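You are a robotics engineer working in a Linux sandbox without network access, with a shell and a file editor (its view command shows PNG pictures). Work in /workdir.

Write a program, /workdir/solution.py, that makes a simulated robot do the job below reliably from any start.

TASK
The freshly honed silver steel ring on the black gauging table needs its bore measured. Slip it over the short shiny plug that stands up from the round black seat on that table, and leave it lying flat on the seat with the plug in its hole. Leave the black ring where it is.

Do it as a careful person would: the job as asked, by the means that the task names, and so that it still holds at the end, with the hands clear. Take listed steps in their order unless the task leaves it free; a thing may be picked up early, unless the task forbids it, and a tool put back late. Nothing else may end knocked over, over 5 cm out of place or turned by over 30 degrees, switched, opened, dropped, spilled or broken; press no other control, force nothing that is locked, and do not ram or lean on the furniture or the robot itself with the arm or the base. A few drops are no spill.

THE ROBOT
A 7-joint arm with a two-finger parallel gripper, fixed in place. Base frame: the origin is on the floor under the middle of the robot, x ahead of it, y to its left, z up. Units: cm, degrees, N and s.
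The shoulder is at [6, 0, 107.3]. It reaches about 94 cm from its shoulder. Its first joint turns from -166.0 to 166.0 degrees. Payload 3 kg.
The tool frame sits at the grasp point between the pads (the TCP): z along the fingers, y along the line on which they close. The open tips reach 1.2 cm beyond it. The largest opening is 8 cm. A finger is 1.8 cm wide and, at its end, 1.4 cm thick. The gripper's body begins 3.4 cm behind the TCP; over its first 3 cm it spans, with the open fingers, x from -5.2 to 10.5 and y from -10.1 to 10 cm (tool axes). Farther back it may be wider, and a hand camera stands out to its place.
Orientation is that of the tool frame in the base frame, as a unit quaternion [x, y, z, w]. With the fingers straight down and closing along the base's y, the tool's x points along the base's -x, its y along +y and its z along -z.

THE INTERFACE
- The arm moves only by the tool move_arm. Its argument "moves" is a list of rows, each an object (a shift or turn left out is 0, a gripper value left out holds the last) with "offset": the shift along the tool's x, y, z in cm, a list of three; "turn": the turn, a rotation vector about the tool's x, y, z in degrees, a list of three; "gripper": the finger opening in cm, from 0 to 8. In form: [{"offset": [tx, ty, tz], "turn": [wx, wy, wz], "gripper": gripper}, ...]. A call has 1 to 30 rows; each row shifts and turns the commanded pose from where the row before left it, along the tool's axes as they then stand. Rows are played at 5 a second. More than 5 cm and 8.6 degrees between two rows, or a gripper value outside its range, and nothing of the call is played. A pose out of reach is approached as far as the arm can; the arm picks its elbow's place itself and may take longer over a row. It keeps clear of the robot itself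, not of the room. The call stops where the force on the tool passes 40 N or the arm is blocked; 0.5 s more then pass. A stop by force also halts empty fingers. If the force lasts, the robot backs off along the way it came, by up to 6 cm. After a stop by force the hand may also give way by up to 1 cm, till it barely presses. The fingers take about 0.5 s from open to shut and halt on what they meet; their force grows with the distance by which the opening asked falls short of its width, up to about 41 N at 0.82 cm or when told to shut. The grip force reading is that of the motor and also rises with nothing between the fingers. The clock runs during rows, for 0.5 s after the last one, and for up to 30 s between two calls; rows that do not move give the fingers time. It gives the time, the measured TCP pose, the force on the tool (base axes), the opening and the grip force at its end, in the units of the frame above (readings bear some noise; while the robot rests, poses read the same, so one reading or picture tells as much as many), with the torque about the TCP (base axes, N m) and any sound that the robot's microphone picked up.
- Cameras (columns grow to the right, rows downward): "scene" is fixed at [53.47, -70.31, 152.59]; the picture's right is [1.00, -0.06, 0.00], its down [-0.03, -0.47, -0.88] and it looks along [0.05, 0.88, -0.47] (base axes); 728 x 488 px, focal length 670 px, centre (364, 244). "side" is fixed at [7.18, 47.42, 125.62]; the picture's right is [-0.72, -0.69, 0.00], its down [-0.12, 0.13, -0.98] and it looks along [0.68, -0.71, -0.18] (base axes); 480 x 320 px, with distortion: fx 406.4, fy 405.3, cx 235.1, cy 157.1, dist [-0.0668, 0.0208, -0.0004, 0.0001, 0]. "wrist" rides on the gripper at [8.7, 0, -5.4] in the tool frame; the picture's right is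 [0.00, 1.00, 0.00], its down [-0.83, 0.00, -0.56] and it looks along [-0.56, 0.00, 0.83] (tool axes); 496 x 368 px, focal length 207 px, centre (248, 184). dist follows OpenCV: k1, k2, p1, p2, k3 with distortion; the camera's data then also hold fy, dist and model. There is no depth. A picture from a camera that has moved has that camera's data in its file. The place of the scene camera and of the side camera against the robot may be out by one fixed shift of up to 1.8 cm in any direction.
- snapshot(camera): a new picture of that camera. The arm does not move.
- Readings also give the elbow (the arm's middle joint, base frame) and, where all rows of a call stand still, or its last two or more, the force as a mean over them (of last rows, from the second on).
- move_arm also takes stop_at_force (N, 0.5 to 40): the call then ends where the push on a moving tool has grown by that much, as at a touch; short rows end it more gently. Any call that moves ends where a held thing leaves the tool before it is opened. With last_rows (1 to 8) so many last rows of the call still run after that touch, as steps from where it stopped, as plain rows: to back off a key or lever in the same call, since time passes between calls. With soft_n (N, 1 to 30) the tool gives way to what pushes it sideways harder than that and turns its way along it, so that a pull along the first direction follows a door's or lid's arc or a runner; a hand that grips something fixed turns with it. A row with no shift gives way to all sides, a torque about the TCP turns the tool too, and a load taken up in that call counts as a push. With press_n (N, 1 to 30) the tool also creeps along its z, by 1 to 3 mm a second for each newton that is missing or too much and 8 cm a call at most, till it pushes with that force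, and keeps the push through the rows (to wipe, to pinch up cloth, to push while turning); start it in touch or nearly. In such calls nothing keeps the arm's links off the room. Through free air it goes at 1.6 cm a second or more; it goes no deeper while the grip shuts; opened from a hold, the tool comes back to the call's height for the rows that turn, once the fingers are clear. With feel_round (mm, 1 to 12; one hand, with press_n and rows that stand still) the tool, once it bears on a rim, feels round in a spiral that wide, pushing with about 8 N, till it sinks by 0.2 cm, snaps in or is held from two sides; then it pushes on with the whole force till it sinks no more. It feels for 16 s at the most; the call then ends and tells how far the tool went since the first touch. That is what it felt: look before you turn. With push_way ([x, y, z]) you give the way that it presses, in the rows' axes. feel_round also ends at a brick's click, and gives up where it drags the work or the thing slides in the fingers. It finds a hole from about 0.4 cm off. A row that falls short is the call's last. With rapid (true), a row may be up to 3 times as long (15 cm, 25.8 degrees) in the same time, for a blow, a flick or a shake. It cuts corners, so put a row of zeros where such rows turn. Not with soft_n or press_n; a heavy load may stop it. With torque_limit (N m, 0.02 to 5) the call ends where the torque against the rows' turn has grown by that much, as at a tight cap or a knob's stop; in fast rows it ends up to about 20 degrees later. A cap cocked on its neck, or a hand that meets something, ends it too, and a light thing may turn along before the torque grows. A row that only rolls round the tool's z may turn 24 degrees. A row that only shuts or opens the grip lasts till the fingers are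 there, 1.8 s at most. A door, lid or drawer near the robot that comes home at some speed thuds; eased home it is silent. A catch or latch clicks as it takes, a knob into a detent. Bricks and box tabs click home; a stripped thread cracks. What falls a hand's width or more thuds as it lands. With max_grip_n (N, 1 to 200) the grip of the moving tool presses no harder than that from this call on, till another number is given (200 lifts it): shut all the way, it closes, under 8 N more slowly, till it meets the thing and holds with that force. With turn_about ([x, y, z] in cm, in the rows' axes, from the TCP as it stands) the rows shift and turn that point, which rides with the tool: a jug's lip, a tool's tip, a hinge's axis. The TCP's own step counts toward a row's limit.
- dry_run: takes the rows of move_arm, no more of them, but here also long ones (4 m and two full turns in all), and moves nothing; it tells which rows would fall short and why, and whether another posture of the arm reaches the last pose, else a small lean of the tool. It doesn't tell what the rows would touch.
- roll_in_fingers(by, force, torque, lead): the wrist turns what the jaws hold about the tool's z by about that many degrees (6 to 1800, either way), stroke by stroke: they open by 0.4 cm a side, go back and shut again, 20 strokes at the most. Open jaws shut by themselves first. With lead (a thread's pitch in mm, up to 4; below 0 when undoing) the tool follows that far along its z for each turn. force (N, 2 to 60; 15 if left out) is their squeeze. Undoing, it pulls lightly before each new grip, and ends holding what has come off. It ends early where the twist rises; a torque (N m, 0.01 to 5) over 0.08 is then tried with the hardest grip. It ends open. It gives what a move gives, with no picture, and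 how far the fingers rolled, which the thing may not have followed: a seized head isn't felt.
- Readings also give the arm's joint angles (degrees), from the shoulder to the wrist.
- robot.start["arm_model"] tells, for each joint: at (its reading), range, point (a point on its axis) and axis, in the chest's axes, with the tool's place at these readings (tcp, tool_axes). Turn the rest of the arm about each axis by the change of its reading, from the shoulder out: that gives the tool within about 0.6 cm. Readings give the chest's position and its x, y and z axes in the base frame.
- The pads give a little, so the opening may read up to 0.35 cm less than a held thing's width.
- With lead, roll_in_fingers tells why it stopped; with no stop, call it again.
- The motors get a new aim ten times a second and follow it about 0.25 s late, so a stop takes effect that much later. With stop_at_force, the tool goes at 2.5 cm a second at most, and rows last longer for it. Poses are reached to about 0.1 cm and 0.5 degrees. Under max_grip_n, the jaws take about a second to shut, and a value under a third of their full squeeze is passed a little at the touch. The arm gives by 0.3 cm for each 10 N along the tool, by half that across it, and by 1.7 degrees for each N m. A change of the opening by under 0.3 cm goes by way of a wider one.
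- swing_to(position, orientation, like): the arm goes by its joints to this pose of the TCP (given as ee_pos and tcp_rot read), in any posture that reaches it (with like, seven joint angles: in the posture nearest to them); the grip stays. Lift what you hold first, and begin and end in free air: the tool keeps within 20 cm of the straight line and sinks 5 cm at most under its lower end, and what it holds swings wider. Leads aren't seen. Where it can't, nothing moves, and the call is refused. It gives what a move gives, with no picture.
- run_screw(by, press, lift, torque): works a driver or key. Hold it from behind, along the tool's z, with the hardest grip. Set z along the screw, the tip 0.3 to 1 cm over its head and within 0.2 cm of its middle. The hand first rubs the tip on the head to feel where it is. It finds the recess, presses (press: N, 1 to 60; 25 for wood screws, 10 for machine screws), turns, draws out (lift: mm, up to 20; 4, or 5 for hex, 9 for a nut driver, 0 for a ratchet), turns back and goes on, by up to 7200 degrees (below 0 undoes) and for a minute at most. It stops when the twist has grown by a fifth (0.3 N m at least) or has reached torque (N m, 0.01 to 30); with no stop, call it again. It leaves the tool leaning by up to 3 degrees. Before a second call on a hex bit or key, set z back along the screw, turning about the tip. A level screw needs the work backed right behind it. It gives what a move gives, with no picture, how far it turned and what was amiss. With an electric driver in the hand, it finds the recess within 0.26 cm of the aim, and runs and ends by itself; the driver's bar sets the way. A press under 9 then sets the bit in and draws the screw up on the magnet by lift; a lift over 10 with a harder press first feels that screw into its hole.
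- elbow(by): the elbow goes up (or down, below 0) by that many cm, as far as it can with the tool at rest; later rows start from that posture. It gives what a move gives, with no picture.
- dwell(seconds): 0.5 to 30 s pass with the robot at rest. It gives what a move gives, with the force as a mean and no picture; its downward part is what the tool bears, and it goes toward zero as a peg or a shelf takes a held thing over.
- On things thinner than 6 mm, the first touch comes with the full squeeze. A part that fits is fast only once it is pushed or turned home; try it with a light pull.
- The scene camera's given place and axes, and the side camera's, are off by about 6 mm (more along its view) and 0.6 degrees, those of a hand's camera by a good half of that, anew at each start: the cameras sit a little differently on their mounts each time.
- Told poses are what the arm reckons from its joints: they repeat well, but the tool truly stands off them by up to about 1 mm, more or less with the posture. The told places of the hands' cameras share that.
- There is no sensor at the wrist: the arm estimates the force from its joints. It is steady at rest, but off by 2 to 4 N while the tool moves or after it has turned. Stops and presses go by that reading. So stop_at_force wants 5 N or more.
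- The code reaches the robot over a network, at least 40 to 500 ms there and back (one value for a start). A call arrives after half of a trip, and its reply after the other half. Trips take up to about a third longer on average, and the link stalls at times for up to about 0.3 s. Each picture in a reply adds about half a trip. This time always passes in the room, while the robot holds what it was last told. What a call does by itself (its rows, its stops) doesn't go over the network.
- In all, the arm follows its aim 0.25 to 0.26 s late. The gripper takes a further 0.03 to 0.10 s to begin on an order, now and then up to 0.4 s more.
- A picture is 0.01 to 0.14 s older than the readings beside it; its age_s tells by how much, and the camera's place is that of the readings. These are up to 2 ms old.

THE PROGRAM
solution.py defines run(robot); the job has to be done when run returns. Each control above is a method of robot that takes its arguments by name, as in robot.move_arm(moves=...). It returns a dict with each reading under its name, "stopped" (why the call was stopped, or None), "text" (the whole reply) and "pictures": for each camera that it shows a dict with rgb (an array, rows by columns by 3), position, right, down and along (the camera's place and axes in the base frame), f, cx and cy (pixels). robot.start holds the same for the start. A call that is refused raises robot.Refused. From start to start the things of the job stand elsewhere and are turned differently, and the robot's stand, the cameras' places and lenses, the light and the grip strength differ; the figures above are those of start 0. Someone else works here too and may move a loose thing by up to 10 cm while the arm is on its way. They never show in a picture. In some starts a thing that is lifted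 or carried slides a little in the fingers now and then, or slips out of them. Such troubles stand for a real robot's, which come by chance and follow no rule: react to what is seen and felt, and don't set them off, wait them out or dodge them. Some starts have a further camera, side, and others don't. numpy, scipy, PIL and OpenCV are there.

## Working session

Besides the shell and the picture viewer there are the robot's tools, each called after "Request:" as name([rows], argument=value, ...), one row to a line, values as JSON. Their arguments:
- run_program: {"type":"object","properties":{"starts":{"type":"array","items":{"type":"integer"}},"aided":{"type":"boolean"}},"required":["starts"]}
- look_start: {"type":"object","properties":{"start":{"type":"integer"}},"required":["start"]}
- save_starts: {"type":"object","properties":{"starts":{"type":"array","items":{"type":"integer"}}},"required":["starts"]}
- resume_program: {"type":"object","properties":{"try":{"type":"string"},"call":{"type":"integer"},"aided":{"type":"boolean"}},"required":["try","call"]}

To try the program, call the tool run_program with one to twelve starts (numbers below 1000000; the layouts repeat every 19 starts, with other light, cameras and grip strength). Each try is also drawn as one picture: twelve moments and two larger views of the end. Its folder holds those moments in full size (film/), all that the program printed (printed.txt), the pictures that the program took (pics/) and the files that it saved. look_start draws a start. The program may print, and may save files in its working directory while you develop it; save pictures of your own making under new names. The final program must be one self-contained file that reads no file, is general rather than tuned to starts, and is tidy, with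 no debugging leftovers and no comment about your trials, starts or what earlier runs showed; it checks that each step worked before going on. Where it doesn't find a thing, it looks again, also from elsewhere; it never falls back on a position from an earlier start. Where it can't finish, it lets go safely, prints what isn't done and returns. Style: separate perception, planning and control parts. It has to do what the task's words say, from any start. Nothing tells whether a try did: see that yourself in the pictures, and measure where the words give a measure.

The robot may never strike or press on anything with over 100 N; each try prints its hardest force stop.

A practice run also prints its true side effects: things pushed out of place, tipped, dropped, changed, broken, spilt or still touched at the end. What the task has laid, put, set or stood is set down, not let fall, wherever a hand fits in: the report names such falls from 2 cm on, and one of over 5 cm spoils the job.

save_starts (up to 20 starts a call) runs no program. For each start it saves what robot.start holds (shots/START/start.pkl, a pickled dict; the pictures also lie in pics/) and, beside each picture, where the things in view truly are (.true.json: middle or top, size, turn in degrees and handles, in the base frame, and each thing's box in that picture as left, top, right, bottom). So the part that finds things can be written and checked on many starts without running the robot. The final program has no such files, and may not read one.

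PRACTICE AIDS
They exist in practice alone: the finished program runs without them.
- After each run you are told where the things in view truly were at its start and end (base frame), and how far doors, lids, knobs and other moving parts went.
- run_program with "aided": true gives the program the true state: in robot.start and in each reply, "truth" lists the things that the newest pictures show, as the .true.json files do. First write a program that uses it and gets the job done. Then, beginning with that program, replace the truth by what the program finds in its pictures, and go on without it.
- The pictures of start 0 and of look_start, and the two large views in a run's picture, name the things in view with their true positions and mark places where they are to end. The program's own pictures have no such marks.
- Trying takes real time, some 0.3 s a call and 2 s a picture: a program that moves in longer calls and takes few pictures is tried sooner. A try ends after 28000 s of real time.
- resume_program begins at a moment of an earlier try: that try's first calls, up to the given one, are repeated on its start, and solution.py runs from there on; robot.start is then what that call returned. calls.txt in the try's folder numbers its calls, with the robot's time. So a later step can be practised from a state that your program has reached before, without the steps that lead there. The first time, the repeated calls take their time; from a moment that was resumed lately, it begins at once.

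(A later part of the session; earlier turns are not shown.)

Request:
run_program(starts=[21,24,25,26,27,28,29,30,31,32,33,34], aided=true)

```text
start 21: the program ran to its end; ended at 71 s after 36 calls; force stops 0; side effects: none; picture: runs/008_start21/film.png
truly, at the start (base frame, cm): honed ring middle [53.4, -52.0, 96.6], turned -45.0 degrees; air gauge nest top [54.9, -59.9, 97.5], turned -45.0 degrees; master ring middle [58.0, -41.7, 96.6], turned -45.0 degrees
truly, at the end (base frame, cm): honed ring middle [54.9, -59.9, 98.6], turned -35.0 degrees; air gauge nest top [54.9, -59.9, 97.5], turned -45.0 degrees; gauge button middle [48.3, -73.4, 99.9], slid to -0.0 (shut 0.0, open 0.4); master ring middle [58.0, -41.7, 96.6], turned -45.0 degrees; zero button middle [45.1, -80.8, 99.9], slid to -0.0 (shut 0.0, open 0.4); gauge air valve middle [44.0, -55.3, 76.6], turned to 0.0 degrees (shut 0.0, open 90.0)
truly, parts that move: gauge button slides from 0 (shut) to 4 (open) mm: -0 at the start, -0 to -0 on the way, -0 at the end; zero button slides from 0 (shut) to 4 (open) mm: -0 at the start, -0 to -0 on the way, -0 at the end; gauge air valve turns from 0 (shut) to 90 (open) degrees: 0 at the start, 0 to 0 on the way, 0 at the end
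(array([-4.47,  6.69,  1.1 ]), 0)
view0 [-22.  -2.  18.] t 15.3 stop  err [-0.05  0.   -0.03] F [-1.9, 0.5, -2.3] open 8.02
view1 [-7.  3. 12.] t 23.2 stop  err [-0.03  0.   -0.04] F [0.2, 0.7, 1.8] open 8.02
view2 [-13.   3.  10.] t 26.8 stop  err [-0.06  0.01 -0.03] F [1.8, 1.0, -2.6] open 8.02
view3 [-6.  2. 11.] t 30.7 stop  err [-0.09  0.03 -0.01] F [-0.3, -2.0, 1.3] open 8.02
view4 [-5.  3. 12.] t 33.4 stop  err [-0.02  0.01 -0.04] F [-0.4, 1.1, 0.3] open 8.02
grasp [-4.5  6.7  1.1] room 1.76 heading -25 lean 15
above t 38.1 stop  err [-0.02  0.04  0.03] F [-1.0, -0.3, 0.8] open 8.02
(array([-4.47,  6.69,  1.1 ]), 0)
down t 40.0 stop  err [ 0.01 -0.05 -0.01] F [-1.8, 2.5, -1.5] open 8.02
grip t 41.7 stop  err [ 0.04 -0.05  0.03] F [-1.8, 3.0, -1.6] open 5.97
(array([-4.47,  6.69,  1.1 ]), 0)
lift t 43.2 stop  err [ 0.02 -0.03 -0.03] F [0.9, 1.9, -4.4] open 5.97
(array([-4.47,  6.69,  3.2 ]), 0)
hover t 48.7 stop  err [-0.06 -0.02 -0.01] F [-1.1, -1.2, -3.8] open 5.97
(array([-0.09, -0.04,  7.1 ]), 0)
gap0.2 t 50.2 stop  err [-0.07 -0.03 -0.04] F [0.6, 0.3, -2.7] open 5.97
(array([0. , 0. , 6.3]), 0)
gap-0.4 t 51.7 stop  err [-0.08 -0.01 -0.09] F [-0.7, 0.2, -3.6] open 5.97
(array([0. , 0. , 5.7]), 0)
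gap-0.6 t 53.0 stop  err [ 0.02 -0.06 -0.01] F [0.2, -0.8, -3.6] open 5.97
(array([0. , 0. , 5.5]), 0)
gap-0.8 t 54.2 stop  err [-0.04 -0.06  0.03] F [-0.9, 0.2, -2.3] open 5.97
(array([0. , 0. , 5.4]), 0)
twist [-0.05 -0.06  3.04] t 59.9 stop  err [0. 0. 0.] F [-1.9, 0.7, 4.4] open 5.97
(array([0. , 0. , 3.1]), 0)
open t 62.8 stop  err [-0.01  0.01  0.  ] F [-0.1, 1.2, -1.0] open 7.49
up t 65.9 stop  err [ 0.03  0.02 -0.39] F [0.5, -0.6, -0.7] open 7.49
away t 71.1 stop  err [ 0.08  0.08 -0.33] F [0.2, 0.9, 0.1] open 7.49
(array([0. , 0. , 3.1]), 0)

start 24: the program ran to its end; ended at 68 s after 36 calls; force stops 0; side effects: none; picture: runs/008_start24/film.png
truly, at the start (base frame, cm): honed ring middle [74.5, 7.2, 96.6], turned 0.0 degrees; air gauge nest top [81.1, 1.4, 97.5], turned 0.0 degrees; master ring middle [70.5, 17.7, 96.6], turned 0.0 degrees
truly, at the end (base frame, cm): honed ring middle [81.1, 1.4, 98.6], turned 10.0 degrees; air gauge nest top [81.1, 1.4, 97.5], turned 0.0 degrees; gauge button middle [86.0, -12.8, 99.9], slid to -0.0 (shut 0.0, open 0.4); master ring middle [70.5, 17.7, 96.6], turned 0.0 degrees; zero button middle [89.0, -20.2, 99.9], slid to -0.0 (shut 0.0, open 0.4); gauge air valve middle [70.2, -3.0, 76.6], turned to 0.0 degrees (shut 0.0, open 90.0)
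truly, parts that move: gauge button slides from 0 (shut) to 4 (open) mm: -0 at the start, -0 to -0 on the way, -0 at the end; zero button slides from 0 (shut) to 4 (open) mm: -0 at the start, -0 to -0 on the way, -0 at the end; gauge air valve turns from 0 (shut) to 90 (open) degrees: 0 at the start, 0 to 0 on the way, 0 at the end
(array([-3.95,  7.85,  1.1 ]), 0)
view0 [-22.  -2.  18.] t 10.1 stop  err [ 0.02 -0.03  0.  ] F [-0.1, 0.2, -0.9] open 8.0
view1 [-7.  3. 12.] t 18.0 stop  err [-0.03 -0.03 -0.01] F [-1.4, 0.5, 2.0] open 8.0
view2 [-13.   3.  10.] t 21.7 stop  err [-0.03 -0.03 -0.03] F [2.3, -0.2, -0.7] open 8.0
view3 [-6.  2. 11.] t 25.7 stop  err [ 0.01 -0.06  0.04] F [-0.6, -1.4, -2.0] open 8.0
view4 [-5.  3. 12.] t 28.7 stop  err [ 0.05 -0.06 -0.07] F [-2.4, -0.3, 1.1] open 8.0
grasp [-3.9  7.9  1.1] room 1.51 heading -35 lean 10
above t 33.7 stop  err [ 0.   -0.09 -0.03] F [0.0, 0.7, -0.2] open 8.0
(array([-3.95,  7.85,  1.1 ]), 0)
down t 35.7 stop  err [ 0.04 -0.06 -0.02] F [1.1, 1.5, -0.3] open 8.0
grip t 37.4 stop  err [ 0.04 -0.05 -0.03] F [0.0, 1.8, 2.1] open 5.97
(array([-3.95,  7.85,  1.1 ]), 0)
lift t 39.0 stop  err [-0.02 -0.06  0.  ] F [1.4, 0.9, -3.9] open 5.97
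(array([-4.08,  7.79,  3.3 ]), 0)
hover t 44.8 stop  err [-0.04 -0.09  0.01] F [0.2, 0.7, -3.1] open 5.97
(array([0. , 0. , 7.1]), 0)
gap0.2 t 46.3 stop  err [ 0.03 -0.1  -0.02] F [0.3, -0.8, -3.6] open 5.97
(array([-0.04, -0.09,  6.3 ]), 0)
gap-0.4 t 47.8 stop  err [ 0.03 -0.09 -0.06] F [0.0, 0.1, -2.6] open 5.97
(array([-0.04, -0.09,  5.7 ]), 0)
gap-0.6 t 49.2 stop  err [ 0.05 -0.08 -0.08] F [0.5, 0.7, -4.8] open 5.97
(array([-0.04, -0.09,  5.5 ]), 0)
gap-0.8 t 50.6 stop  err [ 0.07 -0.05  0.07] F [-1.0, 1.0, -2.1] open 5.97
(array([-0.04, -0.09,  5.4 ]), 0)
twist [ 0.05 -0.02  3.08] t 56.3 stop  err [0. 0. 0.] F [2.9, 1.5, -3.4] open 5.97
(array([0. , 0. , 3.1]), 0)
open t 58.9 stop  err [ 0.    0.   -0.03] F [-0.4, -0.9, 0.6] open 7.47
up t 62.0 stop  err [-0.09 -0.09  0.05] F [0.0, 1.0, 0.7] open 7.47
away t 67.3 stop  err [-0.04 -0.06  0.04] F [-0.5, 0.0, -1.5] open 7.47
(array([0. , 0. , 3.1]), 0)

start 25: the program ran to its end; ended at 80 s after 38 calls; force stops 0; side effects: none; picture: runs/008_start25/film.png
truly, at the start (base frame, cm): honed ring middle [74.5, 6.3, 96.6], turned 0.0 degrees; air gauge nest top [81.1, 1.4, 97.5], turned 0.0 degrees
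truly, at the end (base frame, cm): honed ring middle [81.1, 1.4, 98.6], turned 1.0 degrees; air gauge nest top [81.1, 1.4, 97.5], turned 0.0 degrees; gauge button middle [86.0, -12.8, 99.9], slid to -0.0 (shut 0.0, open 0.4); master ring middle [70.5, 16.8, 96.6], turned 0.0 degrees; zero button middle [89.0, -20.2, 99.9], slid to -0.0 (shut 0.0, open 0.4); gauge air valve middle [70.2, -3.0, 76.6], turned to 0.0 degrees (shut 0.0, open 90.0)
truly, parts that move: gauge button slides from 0 (shut) to 4 (open) mm: -0 at the start, -0 to -0 on the way, -0 at the end; zero button slides from 0 (shut) to 4 (open) mm: -0 at the start, -0 to -0 on the way, -0 at the end; gauge air valve turns from 0 (shut) to 90 (open) degrees: 0 at the start, 0 to 0 on the way, 0 at the end
(array([-4.28,  7.02,  1.1 ]), 0)
view0 [-22.  -2.  18.] t 20.9 stop  err [-0.04 -0.06 -0.03] F [-1.5, 0.1, 1.6] open 8.01
view1 [-7.  3. 12.] t 28.6 stop  err [-0.03  0.   -0.02] F [-1.3, -2.9, -3.3] open 8.01
view2 [-13.   3.  10.] t 32.0 stop  err [-0.01 -0.08 -0.07] F [1.8, 1.8, 3.0] open 8.01
view3 [-6.  2. 11.] t 35.8 stop  err [-0.02 -0.07 -0.14] F [-1.0, 2.0, 1.3] open 8.01
view4 [-5.  3. 12.] t 38.4 stop  err [-0.03 -0.04  0.01] F [-1.8, 0.1, -0.9] open 8.01
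grasp [-4.3  7.   1.1] room 1.65 heading -35 lean 15
above t 43.1 stop  err [ 0.02 -0.09 -0.05] F [0.8, -2.9, -0.4] open 8.01
(array([-4.28,  7.02,  1.1 ]), 0)
down t 44.9 stop  err [ 0.06 -0.05 -0.04] F [-1.3, 1.2, 2.0] open 8.01
grip t 46.4 stop  err [ 0.06 -0.04 -0.02] F [-1.5, 1.0, 1.9] open 5.95
(array([-4.32,  6.92,  1.1 ]), 0)
lift t 47.7 stop  err [-0.01 -0.03 -0.08] F [0.9, 1.0, -5.3] open 5.95
(array([-4.41,  6.96,  3.3 ]), 0)
hover t 53.1 stop  err [-0.03 -0.11 -0.07] F [-2.3, 1.8, -1.6] open 5.95
(array([-0.04, -0.09,  7.  ]), 0)
gap0.2 t 54.4 stop  err [-0.04 -0.09 -0.06] F [2.7, 0.0, -3.2] open 5.95
(array([-0.13, -0.06,  6.2 ]), 0)
gap-0.4 t 55.7 stop  err [-0.05 -0.1  -0.1 ] F [2.3, -0.5, -4.2] open 5.95
(array([-0.13, -0.06,  5.6 ]), 0)
gap-0.6 t 56.9 stop  err [-0.   -0.03 -0.06] F [0.2, -0.5, -2.9] open 5.95
(array([0. , 0. , 5.4]), 0)
gap-0.8 t 58.0 stop  err [ 0.03 -0.04  0.07] F [3.6, 0.9, -1.3] open 5.95
(array([0. , 0. , 5.3]), 0)
twist [ 0.05 -0.05  3.92] t 63.5 stop  err [0. 0. 0.] F [2.3, 2.1, 1.2] open 5.95
(array([0. , 0. , 3.9]), 0)
twist [ 0.05 -0.07  3.15] t 69.0 stop  err [0. 0. 0.] F [-0.7, 0.8, 2.8] open 5.95
(array([0. , 0. , 3.1]), 0)
open t 71.4 stop  err [0.01 0.   0.01] F [-2.1, -1.2, -0.5] open 7.46
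up t 74.3 stop  err [-0.09 -0.08 -0.24] F [-0.1, 2.3, -1.9] open 7.46
away t 79.4 stop  err [-0.1   0.02 -0.29] F [1.2, -0.2, 1.8] open 7.46
(array([0. , 0. , 3.1]), 0)

start 26: the program ran to its end; ended at 68 s after 38 calls; force stops 0; side effects: none; picture: runs/008_start26/film.png
truly, at the start (base frame, cm): honed ring middle [50.5, 54.9, 96.6], turned 45.0 degrees; air gauge nest top [59.9, 54.8, 97.5], turned 45.0 degrees; master ring middle [40.2, 59.5, 96.6], turned 45.0 degrees
truly, at the end (base frame, cm): honed ring middle [59.9, 54.8, 98.6], turned 54.0 degrees; air gauge nest top [59.9, 54.8, 97.5], turned 45.0 degrees; gauge button middle [73.4, 48.2, 99.9], slid to -0.0 (shut 0.0, open 0.4); master ring middle [40.2, 59.5, 96.6], turned 45.0 degrees; zero button middle [80.8, 45.1, 99.9], slid to -0.0 (shut 0.0, open 0.4); gauge air valve middle [55.3, 44.0, 76.6], turned to 0.0 degrees (shut 0.0, open 90.0)
truly, parts that move: gauge button slides from 0 (shut) to 4 (open) mm: -0 at the start, -0 to -0 on the way, -0 at the end; zero button slides from 0 (shut) to 4 (open) mm: -0 at the start, -0 to -0 on the way, -0 at the end; gauge air valve turns from 0 (shut) to 90 (open) degrees: 0 at the start, 0 to 0 on the way, 0 at the end
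(array([-3.58,  8.69,  1.1 ]), 0)
view0 [-22.  -2.  18.] t 10.2 stop  err [ 0.03  0.02 -0.03] F [-1.5, 0.2, 2.8] open 8.01
view1 [-7.  3. 12.] t 17.8 stop  err [-0.02  0.04  0.  ] F [0.1, 0.3, -1.8] open 8.01
view2 [-13.   3.  10.] t 21.2 stop  err [-0.05  0.02 -0.05] F [-0.9, -1.5, 0.7] open 8.01
view3 [-6.  2. 11.] t 25.0 stop  err [ 0.01 -0.04  0.05] F [-0.3, -0.6, 4.2] open 8.01
view4 [-5.  3. 12.] t 27.5 stop  err [-0.01  0.05 -0.02] F [1.1, 1.1, -2.3] open 8.01
grasp [-3.6  8.7  1.1] room 1.45 heading -40 lean 10
above t 32.4 stop  err [-0.09  0.04  0.06] F [-0.1, -0.2, -3.2] open 8.01
(array([-3.58,  8.69,  1.1 ]), 0)
down t 34.1 stop  err [-0.08  0.08  0.07] F [0.6, 0.4, -0.1] open 8.01
grip t 35.6 stop  err [-0.08  0.08  0.08] F [1.2, 0.9, 2.1] open 5.96
(array([-3.53,  8.82,  1.1 ]), 0)
lift t 36.9 stop  err [-0.05  0.04  0.06] F [0.7, 1.2, -2.8] open 5.96
(array([-3.53,  8.82,  3.3 ]), 0)
hover t 42.5 stop  err [-0.07  0.08  0.08] F [0.2, -1.2, -2.6] open 5.96
(array([0.09, 0.04, 7.2 ]), 0)
gap0.2 t 43.7 stop  err [0.01 0.13 0.07] F [-0.6, 0.9, -3.5] open 5.96
(array([0.05, 0.13, 6.3 ]), 1)
gap-0.4 t 45.0 stop  err [0.02 0.14 0.08] F [-0.8, 0.0, -3.2] open 5.96
(array([0.09, 0.04, 5.8 ]), 1)
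gap-0.6 t 46.0 stop  err [-0.05  0.1   0.06] F [0.2, -2.0, -5.5] open 5.96
(array([0.05, 0.13, 5.5 ]), 0)
gap-0.8 t 47.1 stop  err [0.05 0.06 0.08] F [2.5, 0.0, -0.9] open 5.96
(array([0.09, 0.04, 5.4 ]), 0)
twist [ 0.07 -0.06  3.33] t 52.5 stop  err [0. 0. 0.] F [1.9, -2.7, 0.2] open 5.96
(array([0. , 0. , 3.3]), 0)
twist [ 0.05 -0.05  3.09] t 58.0 stop  err [0. 0. 0.] F [4.3, 0.9, 1.3] open 5.94
(array([0. , 0. , 3.1]), 0)
open t 60.3 stop  err [ 0.   -0.01 -0.01] F [2.2, 2.2, 0.1] open 7.56
up t 63.1 stop  err [-0.1   0.09 -0.18] F [-0.4, -1.5, 0.2] open 7.56
away t 68.1 stop  err [-0.07  0.09 -0.25] F [-0.7, 0.7, 1.1] open 7.56
(array([0. , 0. , 3.1]), 0)

start 27: the program ran to its end; ended at 65 s after 36 calls; force stops 0; side effects: none; picture: runs/008_start27/film.png
truly, at the start (base frame, cm): honed ring middle [69.5, 7.8, 96.6], turned 0.0 degrees; air gauge nest top [76.1, 1.4, 97.5], turned 0.0 degrees; master ring middle [65.5, 18.3, 96.6], turned 0.0 degrees; gauge button middle [81.0, -12.8, 99.9], slid to -0.0 (shut 0.0, open 0.4); zero button middle [84.0, -20.2, 99.9], slid to -0.0 (shut 0.0, open 0.4); gauge air valve middle [65.2, -3.0, 76.6], turned to 0.0 degrees (shut 0.0, open 90.0)
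truly, at the end (base frame, cm): honed ring middle [76.1, 1.4, 98.6], turned 10.0 degrees; air gauge nest top [76.1, 1.4, 97.5], turned 0.0 degrees; gauge button middle [81.0, -12.8, 99.9], slid to -0.0 (shut 0.0, open 0.4); master ring middle [65.5, 18.3, 96.6], turned 0.0 degrees; zero button middle [84.0, -20.2, 99.9], slid to -0.0 (shut 0.0, open 0.4); gauge air valve middle [65.2, -3.0, 76.6], turned to 0.0 degrees (shut 0.0, open 90.0)
truly, parts that move: gauge button slides from 0 (shut) to 4 (open) mm: -0 at the start, -0 to -0 on the way, -0 at the end; zero button slides from 0 (shut) to 4 (open) mm: -0 at the start, -0 to -0 on the way, -0 at the end; gauge air valve turns from 0 (shut) to 90 (open) degrees: 0 at the start, 0 to 0 on the way, 0 at the end
(array([-3.72,  8.41,  1.1 ]), 0)
view0 [-22.  -2.  18.] t 3.8 stop  err [-0.01  0.02 -0.06] F [-0.2, -0.6, -0.5] open 8.0
view1 [-7.  3. 12.] t 11.9 stop  err [-0.05  0.02 -0.05] F [-0.5, -2.0, 1.0] open 8.0
view2 [-13.   3.  10.] t 15.7 stop  err [-0.05 -0.   -0.04] F [1.7, 0.3, -1.4] open 8.0
view3 [-6.  2. 11.] t 19.9 stop  err [-0.02  0.    0.  ] F [1.1, -0.1, -1.1] open 8.0
view4 [-5.  3. 12.] t 22.8 stop  err [ 0.02 -0.08 -0.02] F [-1.4, 0.2, 2.4] open 8.0
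grasp [-3.7  8.4  1.1] room 1.39 heading -40 lean 10
above t 28.2 stop  err [-0.   -0.04  0.02] F [-0.1, -0.4, 0.1] open 8.0
(array([-3.72,  8.41,  1.1 ]), 0)
down t 30.4 stop  err [ 0.02 -0.01 -0.01] F [-0.8, 0.2, 0.8] open 8.0
grip t 32.8 stop  err [ 0.02 -0.    0.02] F [-0.3, -0.7, 0.2] open 5.98
(array([-3.72,  8.41,  1.1 ]), 0)
lift t 34.6 stop  err [ 0.04 -0.06 -0.02] F [-0.4, 1.2, -2.4] open 5.98
(array([-3.76,  8.31,  3.3 ]), 0)
hover t 40.7 stop  err [ 0.03 -0.04  0.  ] F [-0.1, -1.2, -4.7] open 5.98
(array([0. , 0. , 7.1]), 0)
gap0.2 t 42.4 stop  err [ 0.06 -0.01  0.01] F [-0.7, 0.1, -2.7] open 5.98
(array([ 0.09, -0.04,  6.3 ]), 0)
gap-0.4 t 44.2 stop  err [ 0.03 -0.09 -0.01] F [0.9, 0.4, -4.0] open 5.98
(array([ 0.06, -0.13,  5.7 ]), 0)
gap-0.6 t 45.7 stop  err [ 0.04 -0.04 -0.06] F [-0.9, -0.1, -4.5] open 5.98
(array([ 0.06, -0.13,  5.4 ]), 0)
gap-0.8 t 47.3 stop  err [ 0.04 -0.    0.07] F [-1.2, 1.6, -2.5] open 5.98
(array([ 0.09, -0.04,  5.3 ]), 0)
twist [0.05 0.02 3.14] t 53.2 stop  err [0. 0. 0.] F [-2.8, 2.9, 2.9] open 5.98
(array([0. , 0. , 3.1]), 0)
open t 56.0 stop  err [0. 0. 0.] F [0.5, -0.7, -0.1] open 7.46
up t 59.3 stop  err [ 0.02 -0.12 -0.36] F [-0.4, 0.2, -0.9] open 7.46
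away t 64.8 stop  err [ 0.05  0.01 -0.31] F [0.6, 1.2, -0.8] open 7.46
(array([0. , 0. , 3.1]), 0)

start 28: the program ran to its end; ended at 79 s after 40 calls; force stops 0; side effects: none; picture: runs/008_start28/film.png
truly, at the start (base frame, cm): honed ring middle [74.5, 8.8, 96.6], turned 0.0 degrees; air gauge nest top [81.1, 1.4, 97.5], turned 0.0 degrees
truly, at the end (base frame, cm): honed ring middle [81.1, 1.4, 98.6], turned 22.0 degrees; air gauge nest top [81.1, 1.4, 97.5], turned 0.0 degrees; gauge button middle [86.0, -12.8, 99.9], slid to -0.0 (shut 0.0, open 0.4); master ring middle [70.5, 19.3, 96.6], turned 0.0 degrees; zero button middle [89.0, -20.2, 99.9], slid to -0.0 (shut 0.0, open 0.4); gauge air valve middle [70.2, -3.0, 76.6], turned to 0.0 degrees (shut 0.0, open 90.0)
truly, parts that move: gauge button slides from 0 (shut) to 4 (open) mm: -0 at the start, -0 to -0 on the way, -0 at the end; zero button slides from 0 (shut) to 4 (open) mm: -0 at the start, -0 to -0 on the way, -0 at the end; gauge air valve turns from 0 (shut) to 90 (open) degrees: 0 at the start, 0 to 0 on the way, 0 at the end
(array([-3.35,  9.33,  1.1 ]), 0)
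view0 [-22.  -2.  18.] t 10.3 stop  err [-0.02  0.04 -0.01] F [-1.4, -0.5, 0.4] open 8.0
view1 [-7.  3. 12.] t 18.1 stop  err [0.06 0.03 0.05] F [-1.5, -0.7, 0.7] open 8.0
view2 [-13.   3.  10.] t 21.7 stop  err [0.04 0.03 0.06] F [2.9, 0.6, -2.0] open 8.0
view3 [-6.  2. 11.] t 25.6 stop  err [-0.02  0.01  0.07] F [0.2, 0.3, -1.5] open 8.0
view4 [-5.  3. 12.] t 28.5 stop  err [0.05 0.   0.08] F [1.0, 1.1, -0.2] open 8.0
grasp [-3.3  9.3  1.1] room 1.35 heading -45 lean 10
above t 33.8 stop  err [ 0.09 -0.01  0.05] F [-1.5, 0.2, 2.5] open 8.0
(array([-3.35,  9.33,  1.1 ]), 0)
down t 35.8 stop  err [ 0.1  -0.02  0.08] F [-0.2, -0.8, 0.5] open 8.0
grip t 37.5 stop  err [ 0.06 -0.01  0.08] F [0.4, 0.5, 0.0] open 5.98
(array([-3.31,  9.43,  1.1 ]), 0)
lift t 38.9 stop  err [ 0.04 -0.05  0.03] F [-1.3, 0.6, -5.1] open 5.98
(array([-3.31,  9.43,  3.2 ]), 0)
hover t 45.1 stop  err [ 0.07 -0.02  0.03] F [0.5, 0.0, -3.6] open 5.98
(array([ 0.06, -0.13,  7.2 ]), 0)
gap0.2 t 46.5 stop  err [ 0.03 -0.06  0.01] F [1.0, -0.7, -1.8] open 5.98
(array([-0.04, -0.09,  6.3 ]), 0)
gap-0.4 t 48.0 stop  err [ 0.07 -0.07 -0.  ] F [-0.5, -0.2, -3.5] open 5.98
(array([-0.04, -0.09,  5.7 ]), 0)
gap-0.6 t 49.3 stop  err [ 0.01 -0.05  0.04] F [0.4, 0.6, -3.7] open 5.98
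(array([0. , 0. , 5.6]), 0)
gap-0.8 t 50.6 stop  err [ 0.06 -0.03  0.04] F [-0.4, 0.3, -2.8] open 5.98
(array([0. , 0. , 5.3]), 0)
twist [ 0.09 -0.01  3.34] t 56.3 stop  err [0. 0. 0.] F [1.2, 3.3, 4.4] open 5.98
(array([0. , 0. , 3.1]), 0)
twist [ 0.08 -0.03  3.27] t 61.9 stop  err [0. 0. 0.] F [2.9, 3.5, 0.3] open 5.98
(array([0. , 0. , 3.1]), 0)
twist [ 0.08 -0.02  3.22] t 67.6 stop  err [0. 0. 0.] F [0.7, 0.2, 1.5] open 5.98
(array([0. , 0. , 3.1]), 0)
open t 70.6 stop  err [0. 0. 0.] F [-0.4, 0.0, -0.3] open 7.47
up t 73.6 stop  err [-0.07 -0.06 -0.18] F [0.3, 0.6, -0.7] open 7.47
away t 78.9 stop  err [-0.06  0.01 -0.15] F [0.6, -0.5, 1.1] open 7.47
(array([0. , 0. , 3.1]), 0)

start 29: the program ran to its end; ended at 76 s after 36 calls; force stops 0; side effects: none; picture: runs/008_start29/film.png
truly, at the start (base frame, cm): honed ring middle [57.4, -55.1, 96.6], turned -45.0 degrees; air gauge nest top [58.4, -63.4, 97.5], turned -45.0 degrees; master ring middle [62.0, -44.8, 96.6], turned -45.0 degrees
truly, at the end (base frame, cm): honed ring middle [58.4, -63.4, 98.6], turned -33.0 degrees; air gauge nest top [58.4, -63.4, 97.5], turned -45.0 degrees; gauge button middle [51.8, -76.9, 99.9], slid to -0.0 (shut 0.0, open 0.4); master ring middle [62.0, -44.8, 96.6], turned -45.0 degrees; zero button middle [48.7, -84.3, 99.9], slid to -0.0 (shut 0.0, open 0.4); gauge air valve middle [47.5, -58.8, 76.6], turned to 0.0 degrees (shut 0.0, open 90.0)
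truly, parts that move: gauge button slides from 0 (shut) to 4 (open) mm: -0 at the start, -0 to -0 on the way, -0 at the end; zero button slides from 0 (shut) to 4 (open) mm: -0 at the start, -0 to -0 on the way, -0 at the end; gauge air valve turns from 0 (shut) to 90 (open) degrees: 0 at the start, 0 to 0 on the way, 0 at the end
(array([-4.16,  7.25,  1.1 ]), 0)
view0 [-22.  -2.  18.] t 18.5 stop  err [-0.08 -0.04 -0.01] F [-0.5, -1.6, 0.4] open 8.02
view1 [-7.  3. 12.] t 26.4 stop  err [-0.04 -0.03  0.  ] F [0.6, 0.8, -0.6] open 8.02
view2 [-13.   3.  10.] t 30.0 stop  err [-0.04 -0.01  0.04] F [-1.3, -0.3, 0.4] open 8.02
view3 [-6.  2. 11.] t 34.0 stop  err [ 0.   -0.06  0.  ] F [-1.9, -0.4, -0.4] open 8.02
view4 [-6.  3. 12.] t 36.7 stop  err [-0.02  0.01  0.02] F [2.7, 0.4, 0.1] open 8.02
grasp [-4.2  7.2  1.1] room 1.48 heading -35 lean 15
above t 41.6 stop  err [-0.06 -0.02 -0.  ] F [0.7, -1.3, -0.4] open 8.02
(array([-4.16,  7.25,  1.1 ]), 0)
down t 43.8 stop  err [-0.07 -0.01 -0.  ] F [-1.2, 0.7, -0.5] open 8.02
grip t 45.5 stop  err [-0.06 -0.01  0.03] F [-2.0, 0.0, -1.2] open 5.97
(array([-4.26,  7.21,  1.1 ]), 0)
lift t 47.0 stop  err [-0.03 -0.06 -0.01] F [0.5, -0.3, -5.0] open 5.97
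(array([-4.16,  7.25,  3.3 ]), 0)
hover t 53.1 stop  err [-0.06 -0.07  0.03] F [-1.0, 2.0, -2.5] open 5.97
(array([-0.05, -0.13,  6.9 ]), 1)
gap0.2 t 54.6 stop  err [ 0.02 -0.08  0.03] F [0.5, -0.7, -4.2] open 5.97
(array([ 0.04, -0.09,  6.3 ]), 1)
gap-0.4 t 56.1 stop  err [-0.01 -0.05  0.01] F [-1.0, -0.4, -3.2] open 5.97
(array([ 0.04, -0.09,  5.7 ]), 1)
gap-0.6 t 57.4 stop  err [-0.02 -0.06  0.01] F [0.8, 0.2, -2.9] open 5.97
(array([0. , 0. , 5.5]), 1)
gap-0.8 t 58.7 stop  err [-0.   -0.05  0.03] F [0.0, 1.1, -2.9] open 5.97
(array([ 0.04, -0.09,  5.3 ]), 1)
twist [-0.01 -0.04  3.08] t 64.4 stop  err [0. 0. 0.] F [2.1, -0.9, 2.7] open 5.97
(array([0. , 0. , 3.1]), 0)
open t 67.4 stop  err [0. 0. 0.] F [1.3, 0.3, -1.8] open 7.45
up t 70.5 stop  err [-0.02 -0.02 -0.15] F [-1.4, -1.4, 1.0] open 7.45
away t 75.7 stop  err [-0.01  0.05 -0.25] F [-0.1, 2.2, 0.2] open 7.45
(array([0. , 0. , 3.1]), 0)

start 30: the program ran to its end; ended at 80 s after 36 calls; force stops 0; side effects: none; picture: runs/008_start30/film.png
truly, at the start (base frame, cm): honed ring middle [79.5, 9.2, 96.6], turned 0.0 degrees; air gauge nest top [86.1, 1.4, 97.5], turned 0.0 degrees; master ring middle [75.5, 19.7, 96.6], turned 0.0 degrees
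truly, at the end (base frame, cm): honed ring middle [86.1, 1.4, 98.6], turned 20.0 degrees; air gauge nest top [86.1, 1.4, 97.5], turned 0.0 degrees; gauge button middle [91.0, -12.8, 99.9], slid to -0.0 (shut 0.0, open 0.4); master ring middle [75.5, 19.7, 96.6], turned 0.0 degrees; zero button middle [94.0, -20.2, 99.9], slid to -0.0 (shut 0.0, open 0.4); gauge air valve middle [75.2, -3.0, 76.6], turned to 0.0 degrees (shut 0.0, open 90.0)
truly, parts that move: gauge button slides from 0 (shut) to 4 (open) mm: -0 at the start, -0 to -0 on the way, -0 at the end; zero button slides from 0 (shut) to 4 (open) mm: -0 at the start, -0 to -0 on the way, -0 at the end; gauge air valve turns from 0 (shut) to 90 (open) degrees: 0 at the start, 0 to 0 on the way, 0 at the end
(array([-3.2,  9.7,  1.1]), 0)
view0 [-22.  -2.  18.] t 9.3 stop  err [ 0.01 -0.02 -0.06] F [1.7, -1.0, 0.4] open 8.0
view1 [-7.  3. 12.] t 18.0 stop  err [ 0.02 -0.03  0.01] F [-0.7, 0.8, -0.2] open 8.0
view2 [-13.   3.  10.] t 22.4 stop  err [ 0.04 -0.02 -0.04] F [1.7, -0.5, 1.0] open 8.0
view3 [-6.  2. 11.] t 27.2 stop  err [ 0.03 -0.05  0.  ] F [-0.9, 0.3, 0.9] open 8.0
view4 [-5.  3. 12.] t 30.6 stop  err [-0.   -0.04 -0.02] F [-0.6, 0.3, -1.8] open 8.0
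grasp [-3.2  9.7  1.1] room 1.43 heading -45 lean 10
above t 36.8 stop  err [ 0.04 -0.06 -0.01] F [0.3, -0.3, 0.5] open 8.0
(array([-3.2,  9.7,  1.1]), 0)
down t 39.5 stop  err [-0.01 -0.07  0.04] F [-0.3, 0.4, -1.2] open 8.0
grip t 42.1 stop  err [-0.03 -0.05  0.05] F [0.0, 0.8, -1.6] open 5.97
(array([-3.2,  9.7,  1.1]), 0)
lift t 44.3 stop  err [-0.05 -0.04 -0.04] F [-0.5, -0.2, -4.6] open 5.97
(array([-3.2,  9.7,  3.3]), 0)
hover t 51.3 stop  err [ 0.02 -0.08 -0.04] F [-0.6, -0.3, -1.4] open 5.97
(array([0., 0., 7.]), 0)
gap0.2 t 53.5 stop  err [ 0.06 -0.1  -0.09] F [1.2, 1.2, -2.3] open 5.97
(array([-0.04, -0.09,  6.2 ]), 0)
gap-0.4 t 55.7 stop  err [ 0.06 -0.06 -0.05] F [0.6, 0.3, -4.7] open 5.97
(array([-0.04, -0.09,  5.6 ]), 0)
gap-0.6 t 57.8 stop  err [ 0.04 -0.01 -0.08] F [0.0, 0.5, -3.9] open 5.97
(array([-0.04, -0.09,  5.4 ]), 0)
gap-0.8 t 59.8 stop  err [0.05 0.04 0.02] F [-0.2, 1.1, -2.8] open 5.97
(array([0. , 0. , 5.3]), 0)
twist [0.06 0.04 3.11] t 66.3 stop  err [0. 0. 0.] F [-2.8, 2.5, -1.5] open 5.97
(array([0. , 0. , 3.1]), 0)
open t 69.6 stop  err [0. 0. 0.] F [-1.7, -0.8, -2.1] open 7.46
up t 73.5 stop  err [ 0.02 -0.14 -0.38] F [1.2, 0.2, 1.1] open 7.46
away t 79.5 stop  err [-0.05 -0.09 -0.32] F [0.5, 0.2, 0.5] open 7.46
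(array([0. , 0. , 3.1]), 0)

start 31: the program ran to its end; ended at 64 s after 36 calls; force stops 0; side effects: none; picture: runs/008_start31/film.png
truly, at the start (base frame, cm): honed ring middle [69.5, 8.8, 96.6], turned 0.0 degrees; air gauge nest top [76.1, 1.4, 97.5], turned 0.0 degrees; master ring middle [65.5, 19.3, 96.6], turned 0.0 degrees; gauge button middle [81.0, -12.8, 99.9], slid to -0.0 (shut 0.0, open 0.4)
truly, at the end (base frame, cm): honed ring middle [76.1, 1.4, 98.6], turned 21.0 degrees; air gauge nest top [76.1, 1.4, 97.5], turned 0.0 degrees; master ring middle [65.5, 19.3, 96.6], turned 0.0 degrees; zero button middle [84.0, -20.2, 99.9], slid to -0.0 (shut 0.0, open 0.4); gauge air valve middle [65.2, -3.0, 76.6], turned to 0.0 degrees (shut 0.0, open 90.0)
truly, parts that move: gauge button slides from 0 (shut) to 4 (open) mm: -0 at the start, -0 to -0 on the way, -0 at the end; zero button slides from 0 (shut) to 4 (open) mm: -0 at the start, -0 to -0 on the way, -0 at the end; gauge air valve turns from 0 (shut) to 90 (open) degrees: 0 at the start, 0 to 0 on the way, 0 at the end
(array([-3.35,  9.33,  1.1 ]), 0)
view0 [-22.  -2.  18.] t 6.7 stop  err [ 0.03 -0.05  0.05] F [-1.4, -1.1, -1.4] open 8.0
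view1 [-7.  3. 12.] t 14.6 stop  err [-0.01  0.04 -0.06] F [-0.5, -0.3, 0.5] open 8.0
view2 [-13.   3.  10.] t 18.3 stop  err [-0.01  0.06  0.05] F [1.8, 0.6, 2.1] open 8.0
view3 [-6.  2. 11.] t 22.3 stop  err [ 0.01  0.01 -0.01] F [1.6, 0.5, -1.7] open 8.0
view4 [-5.  3. 12.] t 25.0 stop  err [-0.01 -0.05 -0.03] F [-1.1, 0.0, -1.3] open 8.0
grasp [-3.3  9.3  1.1] room 1.35 heading -45 lean 10
above t 30.4 stop  err [ 0.01 -0.05  0.03] F [0.0, -1.6, -0.8] open 8.0
(array([-3.35,  9.33,  1.1 ]), 0)
down t 32.4 stop  err [ 0.05 -0.03  0.06] F [-1.1, 1.5, 1.5] open 8.0
grip t 34.1 stop  err [ 0.04 -0.05  0.04] F [-0.5, 1.2, 1.6] open 5.96
(array([-3.35,  9.33,  1.1 ]), 0)
lift t 35.6 stop  err [-0.   -0.04  0.03] F [0.2, 0.5, -3.2] open 5.96
(array([-3.35,  9.33,  3.3 ]), 0)
hover t 41.8 stop  err [ 0.01 -0.06 -0.06] F [-1.4, 1.7, -3.7] open 5.96
(array([-0.04, -0.09,  7.  ]), 0)
gap0.2 t 43.3 stop  err [ 0.01 -0.03 -0.04] F [1.3, -0.6, -1.5] open 5.96
(array([0. , 0. , 6.3]), 0)
gap-0.4 t 44.9 stop  err [ 0.03 -0.01 -0.04] F [-0.6, -1.4, -3.7] open 5.96
(array([0. , 0. , 5.7]), 0)
gap-0.6 t 46.2 stop  err [ 0.08 -0.03  0.  ] F [-0.3, 0.4, -3.1] open 5.96
(array([ 0.09, -0.04,  5.5 ]), 0)
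gap-0.8 t 47.5 stop  err [ 0.08 -0.03  0.01] F [-0.2, 0.9, -2.8] open 5.96
(array([ 0.09, -0.04,  5.3 ]), 0)
twist [ 0.02 -0.04  3.02] t 53.3 stop  err [0. 0. 0.] F [3.4, 0.1, -1.3] open 5.96
(array([0. , 0. , 3.1]), 0)
open t 55.7 stop  err [0.01 0.   0.  ] F [1.7, 0.9, -1.9] open 7.46
up t 58.8 stop  err [-0.02 -0.06 -0.08] F [-1.3, -1.5, 0.9] open 7.46
away t 64.1 stop  err [ 0.   -0.   -0.08] F [0.0, 0.8, 0.3] open 7.46
(array([0. , 0. , 3.1]), 0)

start 32: the program ran to its end; ended at 61 s after 36 calls; force stops 0; side effects: none; picture: runs/008_start32/film.png
truly, at the start (base frame, cm): honed ring middle [69.5, 8.1, 96.6], turned 0.0 degrees; air gauge nest top [76.1, 1.4, 97.5], turned 0.0 degrees; gauge button middle [81.0, -12.8, 99.9], slid to -0.0 (shut 0.0, open 0.4); zero button middle [84.0, -20.2, 99.9], slid to -0.0 (shut 0.0, open 0.4)
truly, at the end (base frame, cm): honed ring middle [76.1, 1.4, 98.6], turned 7.0 degrees; air gauge nest top [76.1, 1.4, 97.5], turned 0.0 degrees; gauge button middle [81.0, -12.8, 99.9], slid to -0.0 (shut 0.0, open 0.4); master ring middle [65.5, 18.6, 96.6], turned 0.0 degrees; zero button middle [84.0, -20.2, 99.9], slid to -0.0 (shut 0.0, open 0.4); gauge air valve middle [65.2, -3.0, 76.6], turned to 0.0 degrees (shut 0.0, open 90.0)
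truly, parts that move: gauge button slides from 0 (shut) to 4 (open) mm: -0 at the start, -0 to -0 on the way, -0 at the end; zero button slides from 0 (shut) to 4 (open) mm: -0 at the start, -0 to -0 on the way, -0 at the end; gauge air valve turns from 0 (shut) to 90 (open) degrees: 0 at the start, 0 to 0 on the way, 0 at the end
(array([-3.61,  8.68,  1.1 ]), 0)
view0 [-22.  -2.  18.] t 8.2 stop  err [-0.01  0.03  0.03] F [-2.0, -1.9, -1.3] open 8.01
view1 [-7.  3. 12.] t 15.8 stop  err [-0.02  0.05 -0.02] F [0.9, 1.6, 0.3] open 8.01
view2 [-13.   3.  10.] t 19.2 stop  err [ 0.01 -0.02 -0.01] F [-0.7, -1.4, -2.3] open 8.01
view3 [-6.  2. 11.] t 23.0 stop  err [-0.04  0.01 -0.03] F [-1.1, -1.9, 0.3] open 8.01
view4 [-5.  3. 12.] t 25.5 stop  err [-0.01 -0.03  0.03] F [1.0, 1.5, 1.6] open 8.01
grasp [-3.6  8.7  1.1] room 1.46 heading -40 lean 10
above t 30.5 stop  err [-0.01 -0.03  0.05] F [0.2, 2.3, -0.2] open 8.01
(array([-3.61,  8.68,  1.1 ]), 0)
down t 32.2 stop  err [ 0.02 -0.05  0.  ] F [-0.4, 0.0, 0.2] open 8.01
grip t 33.7 stop  err [ 0.01 -0.03  0.02] F [0.1, 0.1, 0.3] open 5.98
(array([-3.65,  8.59,  1.1 ]), 0)
lift t 35.0 stop  err [-0.03 -0.05 -0.01] F [1.4, -0.2, -4.7] open 5.98
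(array([-3.74,  8.63,  3.3 ]), 0)
hover t 40.6 stop  err [-0.01 -0.05 -0.01] F [-0.8, -0.3, -3.3] open 5.95
(array([0. , 0. , 6.8]), 0)
gap0.2 t 41.9 stop  err [0.02 0.01 0.03] F [-0.5, -0.4, -3.4] open 5.95
(array([0. , 0. , 6.3]), 0)
gap-0.4 t 43.2 stop  err [ 0.04 -0.    0.06] F [0.1, -0.2, -3.9] open 5.95
(array([0. , 0. , 5.7]), 0)
gap-0.6 t 44.3 stop  err [ 0.07 -0.    0.03] F [0.4, 0.4, -3.3] open 5.95
(array([ 0.09, -0.04,  5.5 ]), 0)
gap-0.8 t 45.4 stop  err [ 0.06 -0.    0.07] F [0.0, 1.1, -3.2] open 5.95
(array([0. , 0. , 5.3]), 0)
twist [0.06 0.02 3.11] t 50.8 stop  err [0. 0. 0.] F [1.7, 2.1, 3.2] open 5.95
(array([0. , 0. , 3.1]), 0)
open t 53.1 stop  err [0. 0. 0.] F [0.1, 0.3, -0.7] open 7.46
up t 56.0 stop  err [ 0.01 -0.12 -0.25] F [-0.4, 0.0, -0.4] open 7.46
away t 61.0 stop  err [-0.01 -0.04 -0.22] F [0.0, -0.5, 0.2] open 7.46
(array([0. , 0. , 3.1]), 0)

start 33: the program ran to its end; ended at 82 s after 36 calls; force stops 0; side effects: none; picture: runs/008_start33/film.png
truly, at the start (base frame, cm): honed ring middle [69.5, 10.2, 96.6], turned 0.0 degrees; air gauge nest top [76.1, 1.4, 97.5], turned 0.0 degrees; master ring middle [65.5, 20.7, 96.6], turned 0.0 degrees
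truly, at the end (base frame, cm): honed ring middle [76.1, 1.4, 98.6], turned -3.0 degrees; air gauge nest top [76.1, 1.4, 97.5], turned 0.0 degrees; gauge button middle [81.0, -12.8, 99.9], slid to -0.0 (shut 0.0, open 0.4); master ring middle [65.5, 20.7, 96.6], turned 0.0 degrees; zero button middle [84.0, -20.2, 99.9], slid to -0.0 (shut 0.0, open 0.4); gauge air valve middle [65.2, -3.0, 76.6], turned to 0.0 degrees (shut 0.0, open 90.0)
truly, parts that move: gauge button slides from 0 (shut) to 4 (open) mm: -0 at the start, -0 to -0 on the way, -0 at the end; zero button slides from 0 (shut) to 4 (open) mm: -0 at the start, -0 to -0 on the way, -0 at the end; gauge air valve turns from 0 (shut) to 90 (open) degrees: 0 at the start, 0 to 0 on the way, 0 at the end
(array([-2.82, 10.63,  1.1 ]), 0)
view0 [-22.  -2.  18.] t 10.9 stop  err [ 0.03  0.04 -0.01] F [-0.5, -0.1, -0.4] open 8.01
view1 [-7.  3. 12.] t 19.5 stop  err [-0.03  0.03  0.  ] F [-1.0, -1.3, -1.4] open 8.01
view2 [-13.   3.  10.] t 23.9 stop  err [-0.04  0.03 -0.03] F [0.1, 1.9, 1.5] open 8.01
view3 [-6.  2. 11.] t 28.6 stop  err [-0.01  0.    0.04] F [-0.2, 0.2, 0.6] open 8.01
view4 [-5.  3. 12.] t 32.1 stop  err [ 0.02 -0.03  0.03] F [0.4, -1.5, -1.7] open 8.01
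grasp [-2.8 10.6  1.1] room 1.01 heading 10 lean 15
above t 39.0 stop  err [-0.02  0.    0.05] F [-0.8, -0.2, 0.6] open 8.01
(array([-2.82, 10.63,  1.1 ]), 0)
down t 41.7 stop  err [ 0.02 -0.03  0.02] F [0.4, 1.2, 0.1] open 8.01
grip t 44.1 stop  err [ 0.01 -0.04  0.03] F [-0.1, 0.7, 0.6] open 5.98
(array([-2.82, 10.63,  1.1 ]), 0)
lift t 46.5 stop  err [-0.02 -0.04  0.01] F [0.1, 0.5, -2.7] open 5.98
(array([-2.92, 10.67,  3.3 ]), 0)
hover t 53.3 stop  err [0.02 0.05 0.  ] F [-1.1, -1.0, -3.9] open 5.95
(array([0.13, 0.06, 6.4 ]), 1)
gap0.2 t 55.4 stop  err [ 0.02  0.04 -0.03] F [-0.1, 0.7, -4.0] open 5.95
(array([0. , 0. , 6.3]), 1)
gap-0.4 t 57.6 stop  err [ 0.02 -0.01 -0.02] F [1.1, -0.7, -2.2] open 5.95
(array([0. , 0. , 5.7]), 1)
gap-0.6 t 59.8 stop  err [ 0.03 -0.02 -0.05] F [-0.2, -0.4, -4.0] open 5.95
(array([0. , 0. , 5.5]), 1)
gap-0.8 t 61.8 stop  err [ 0.07  0.   -0.01] F [0.5, 0.9, -2.2] open 5.95
(array([0. , 0. , 5.3]), 1)
twist [0.05 0.01 3.05] t 68.4 stop  err [0. 0. 0.] F [2.2, -0.5, 2.1] open 5.95
(array([0. , 0. , 3.1]), 0)
open t 71.7 stop  err [-0.01  0.01  0.01] F [0.6, 1.4, 0.0] open 7.46
up t 75.5 stop  err [-0.06 -0.04 -0.11] F [-0.4, -1.0, 0.7] open 7.46
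away t 81.4 stop  err [ 0.    0.04 -0.14] F [0.3, 0.6, 0.7] open 7.46
(array([0. , 0. , 3.1]), 0)

start 34: the program ran to its end; ended at 60 s after 36 calls; force stops 0; side effects: none; picture: runs/008_start34/film.png
truly, at the start (base frame, cm): honed ring middle [59.0, -46.4, 96.6], turned -45.0 degrees; air gauge nest top [58.4, -56.4, 97.5], turned -45.0 degrees; master ring middle [63.6, -36.1, 96.6], turned -45.0 degrees; gauge button middle [51.8, -69.9, 99.9], slid to -0.0 (shut 0.0, open 0.4)
truly, at the end (base frame, cm): honed ring middle [58.4, -56.4, 98.6], turned -24.0 degrees; air gauge nest top [58.4, -56.4, 97.5], turned -45.0 degrees; gauge button middle [51.8, -69.9, 99.9], slid to -0.0 (shut 0.0, open 0.4); master ring middle [63.6, -36.1, 96.6], turned -45.0 degrees; zero button middle [48.6, -77.2, 99.9], slid to -0.0 (shut 0.0, open 0.4); gauge air valve middle [47.5, -51.8, 76.6], turned to 0.0 degrees (shut 0.0, open 90.0)
truly, parts that move: gauge button slides from 0 (shut) to 4 (open) mm: -0 at the start, -0 to -0 on the way, -0 at the end; zero button slides from 0 (shut) to 4 (open) mm: -0 at the start, -0 to -0 on the way, -0 at the end; gauge air valve turns from 0 (shut) to 90 (open) degrees: 0 at the start, 0 to 0 on the way, 0 at the end
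(array([-3.36,  9.44,  1.1 ]), 0)
view0 [-22.  -2.  18.] t 6.7 stop  err [-0.01 -0.02 -0.02] F [-1.8, 1.7, 1.4] open 8.0
view1 [-7.  3. 12.] t 14.3 stop  err [-0.02  0.06 -0.05] F [0.5, 0.6, 0.8] open 8.0
view2 [-13.   3.  10.] t 17.7 stop  err [0.01 0.01 0.  ] F [1.5, 0.2, -1.2] open 8.0
view3 [-6.  2. 11.] t 21.4 stop  err [-0.07  0.04 -0.05] F [-0.8, -1.2, -1.8] open 8.0
view4 [-5.  3. 12.] t 23.9 stop  err [-0.05  0.03  0.  ] F [1.3, 1.4, 1.4] open 8.0
grasp [-3.4  9.4  1.1] room 1.44 heading -45 lean 10
above t 29.1 stop  err [-0.01 -0.01  0.  ] F [-1.6, -0.5, 1.4] open 8.0
(array([-3.36,  9.44,  1.1 ]), 0)
down t 30.8 stop  err [-0.02 -0.01  0.02] F [0.8, 0.6, -1.1] open 8.0
grip t 32.3 stop  err [-0.02 -0.01  0.02] F [1.2, 0.9, -1.6] open 5.95
(array([-3.36,  9.44,  1.1 ]), 0)
lift t 33.6 stop  err [-0.04 -0.04 -0.09] F [0.9, -0.1, -6.0] open 5.95
(array([-3.36,  9.44,  3.2 ]), 0)
hover t 39.5 stop  err [-0.05 -0.01 -0.04] F [-0.1, -0.2, -2.0] open 5.95
(array([-0.05, -0.13,  7.1 ]), 0)
gap0.2 t 40.8 stop  err [ 0.03  0.02 -0.06] F [-0.8, 0.1, -3.7] open 5.95
(array([-0.04,  0.09,  6.2 ]), 0)
gap-0.4 t 42.0 stop  err [-0.02 -0.02 -0.04] F [0.2, -1.2, -3.3] open 5.95
(array([0. , 0. , 5.6]), 0)
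gap-0.6 t 43.1 stop  err [ 0.03 -0.04  0.  ] F [0.0, 0.3, -3.7] open 5.95
(array([0.09, 0.04, 5.4 ]), 0)
gap-0.8 t 44.2 stop  err [-0.06 -0.04  0.03] F [-0.9, -0.4, -1.2] open 5.95
(array([0. , 0. , 5.3]), 0)
twist [-0.02 -0.06  3.12] t 49.6 stop  err [0. 0. 0.] F [-0.8, 1.6, 2.9] open 5.95
(array([0. , 0. , 3.1]), 0)
open t 52.0 stop  err [0. 0. 0.] F [1.2, 1.7, -0.9] open 7.46
up t 54.8 stop  err [ 0.04  0.04 -0.2 ] F [-1.0, -0.5, 0.5] open 7.46
away t 59.8 stop  err [ 0.07 -0.04 -0.22] F [0.5, -0.5, 0.6] open 7.46
(array([0. , 0. , 3.1]), 0)
```

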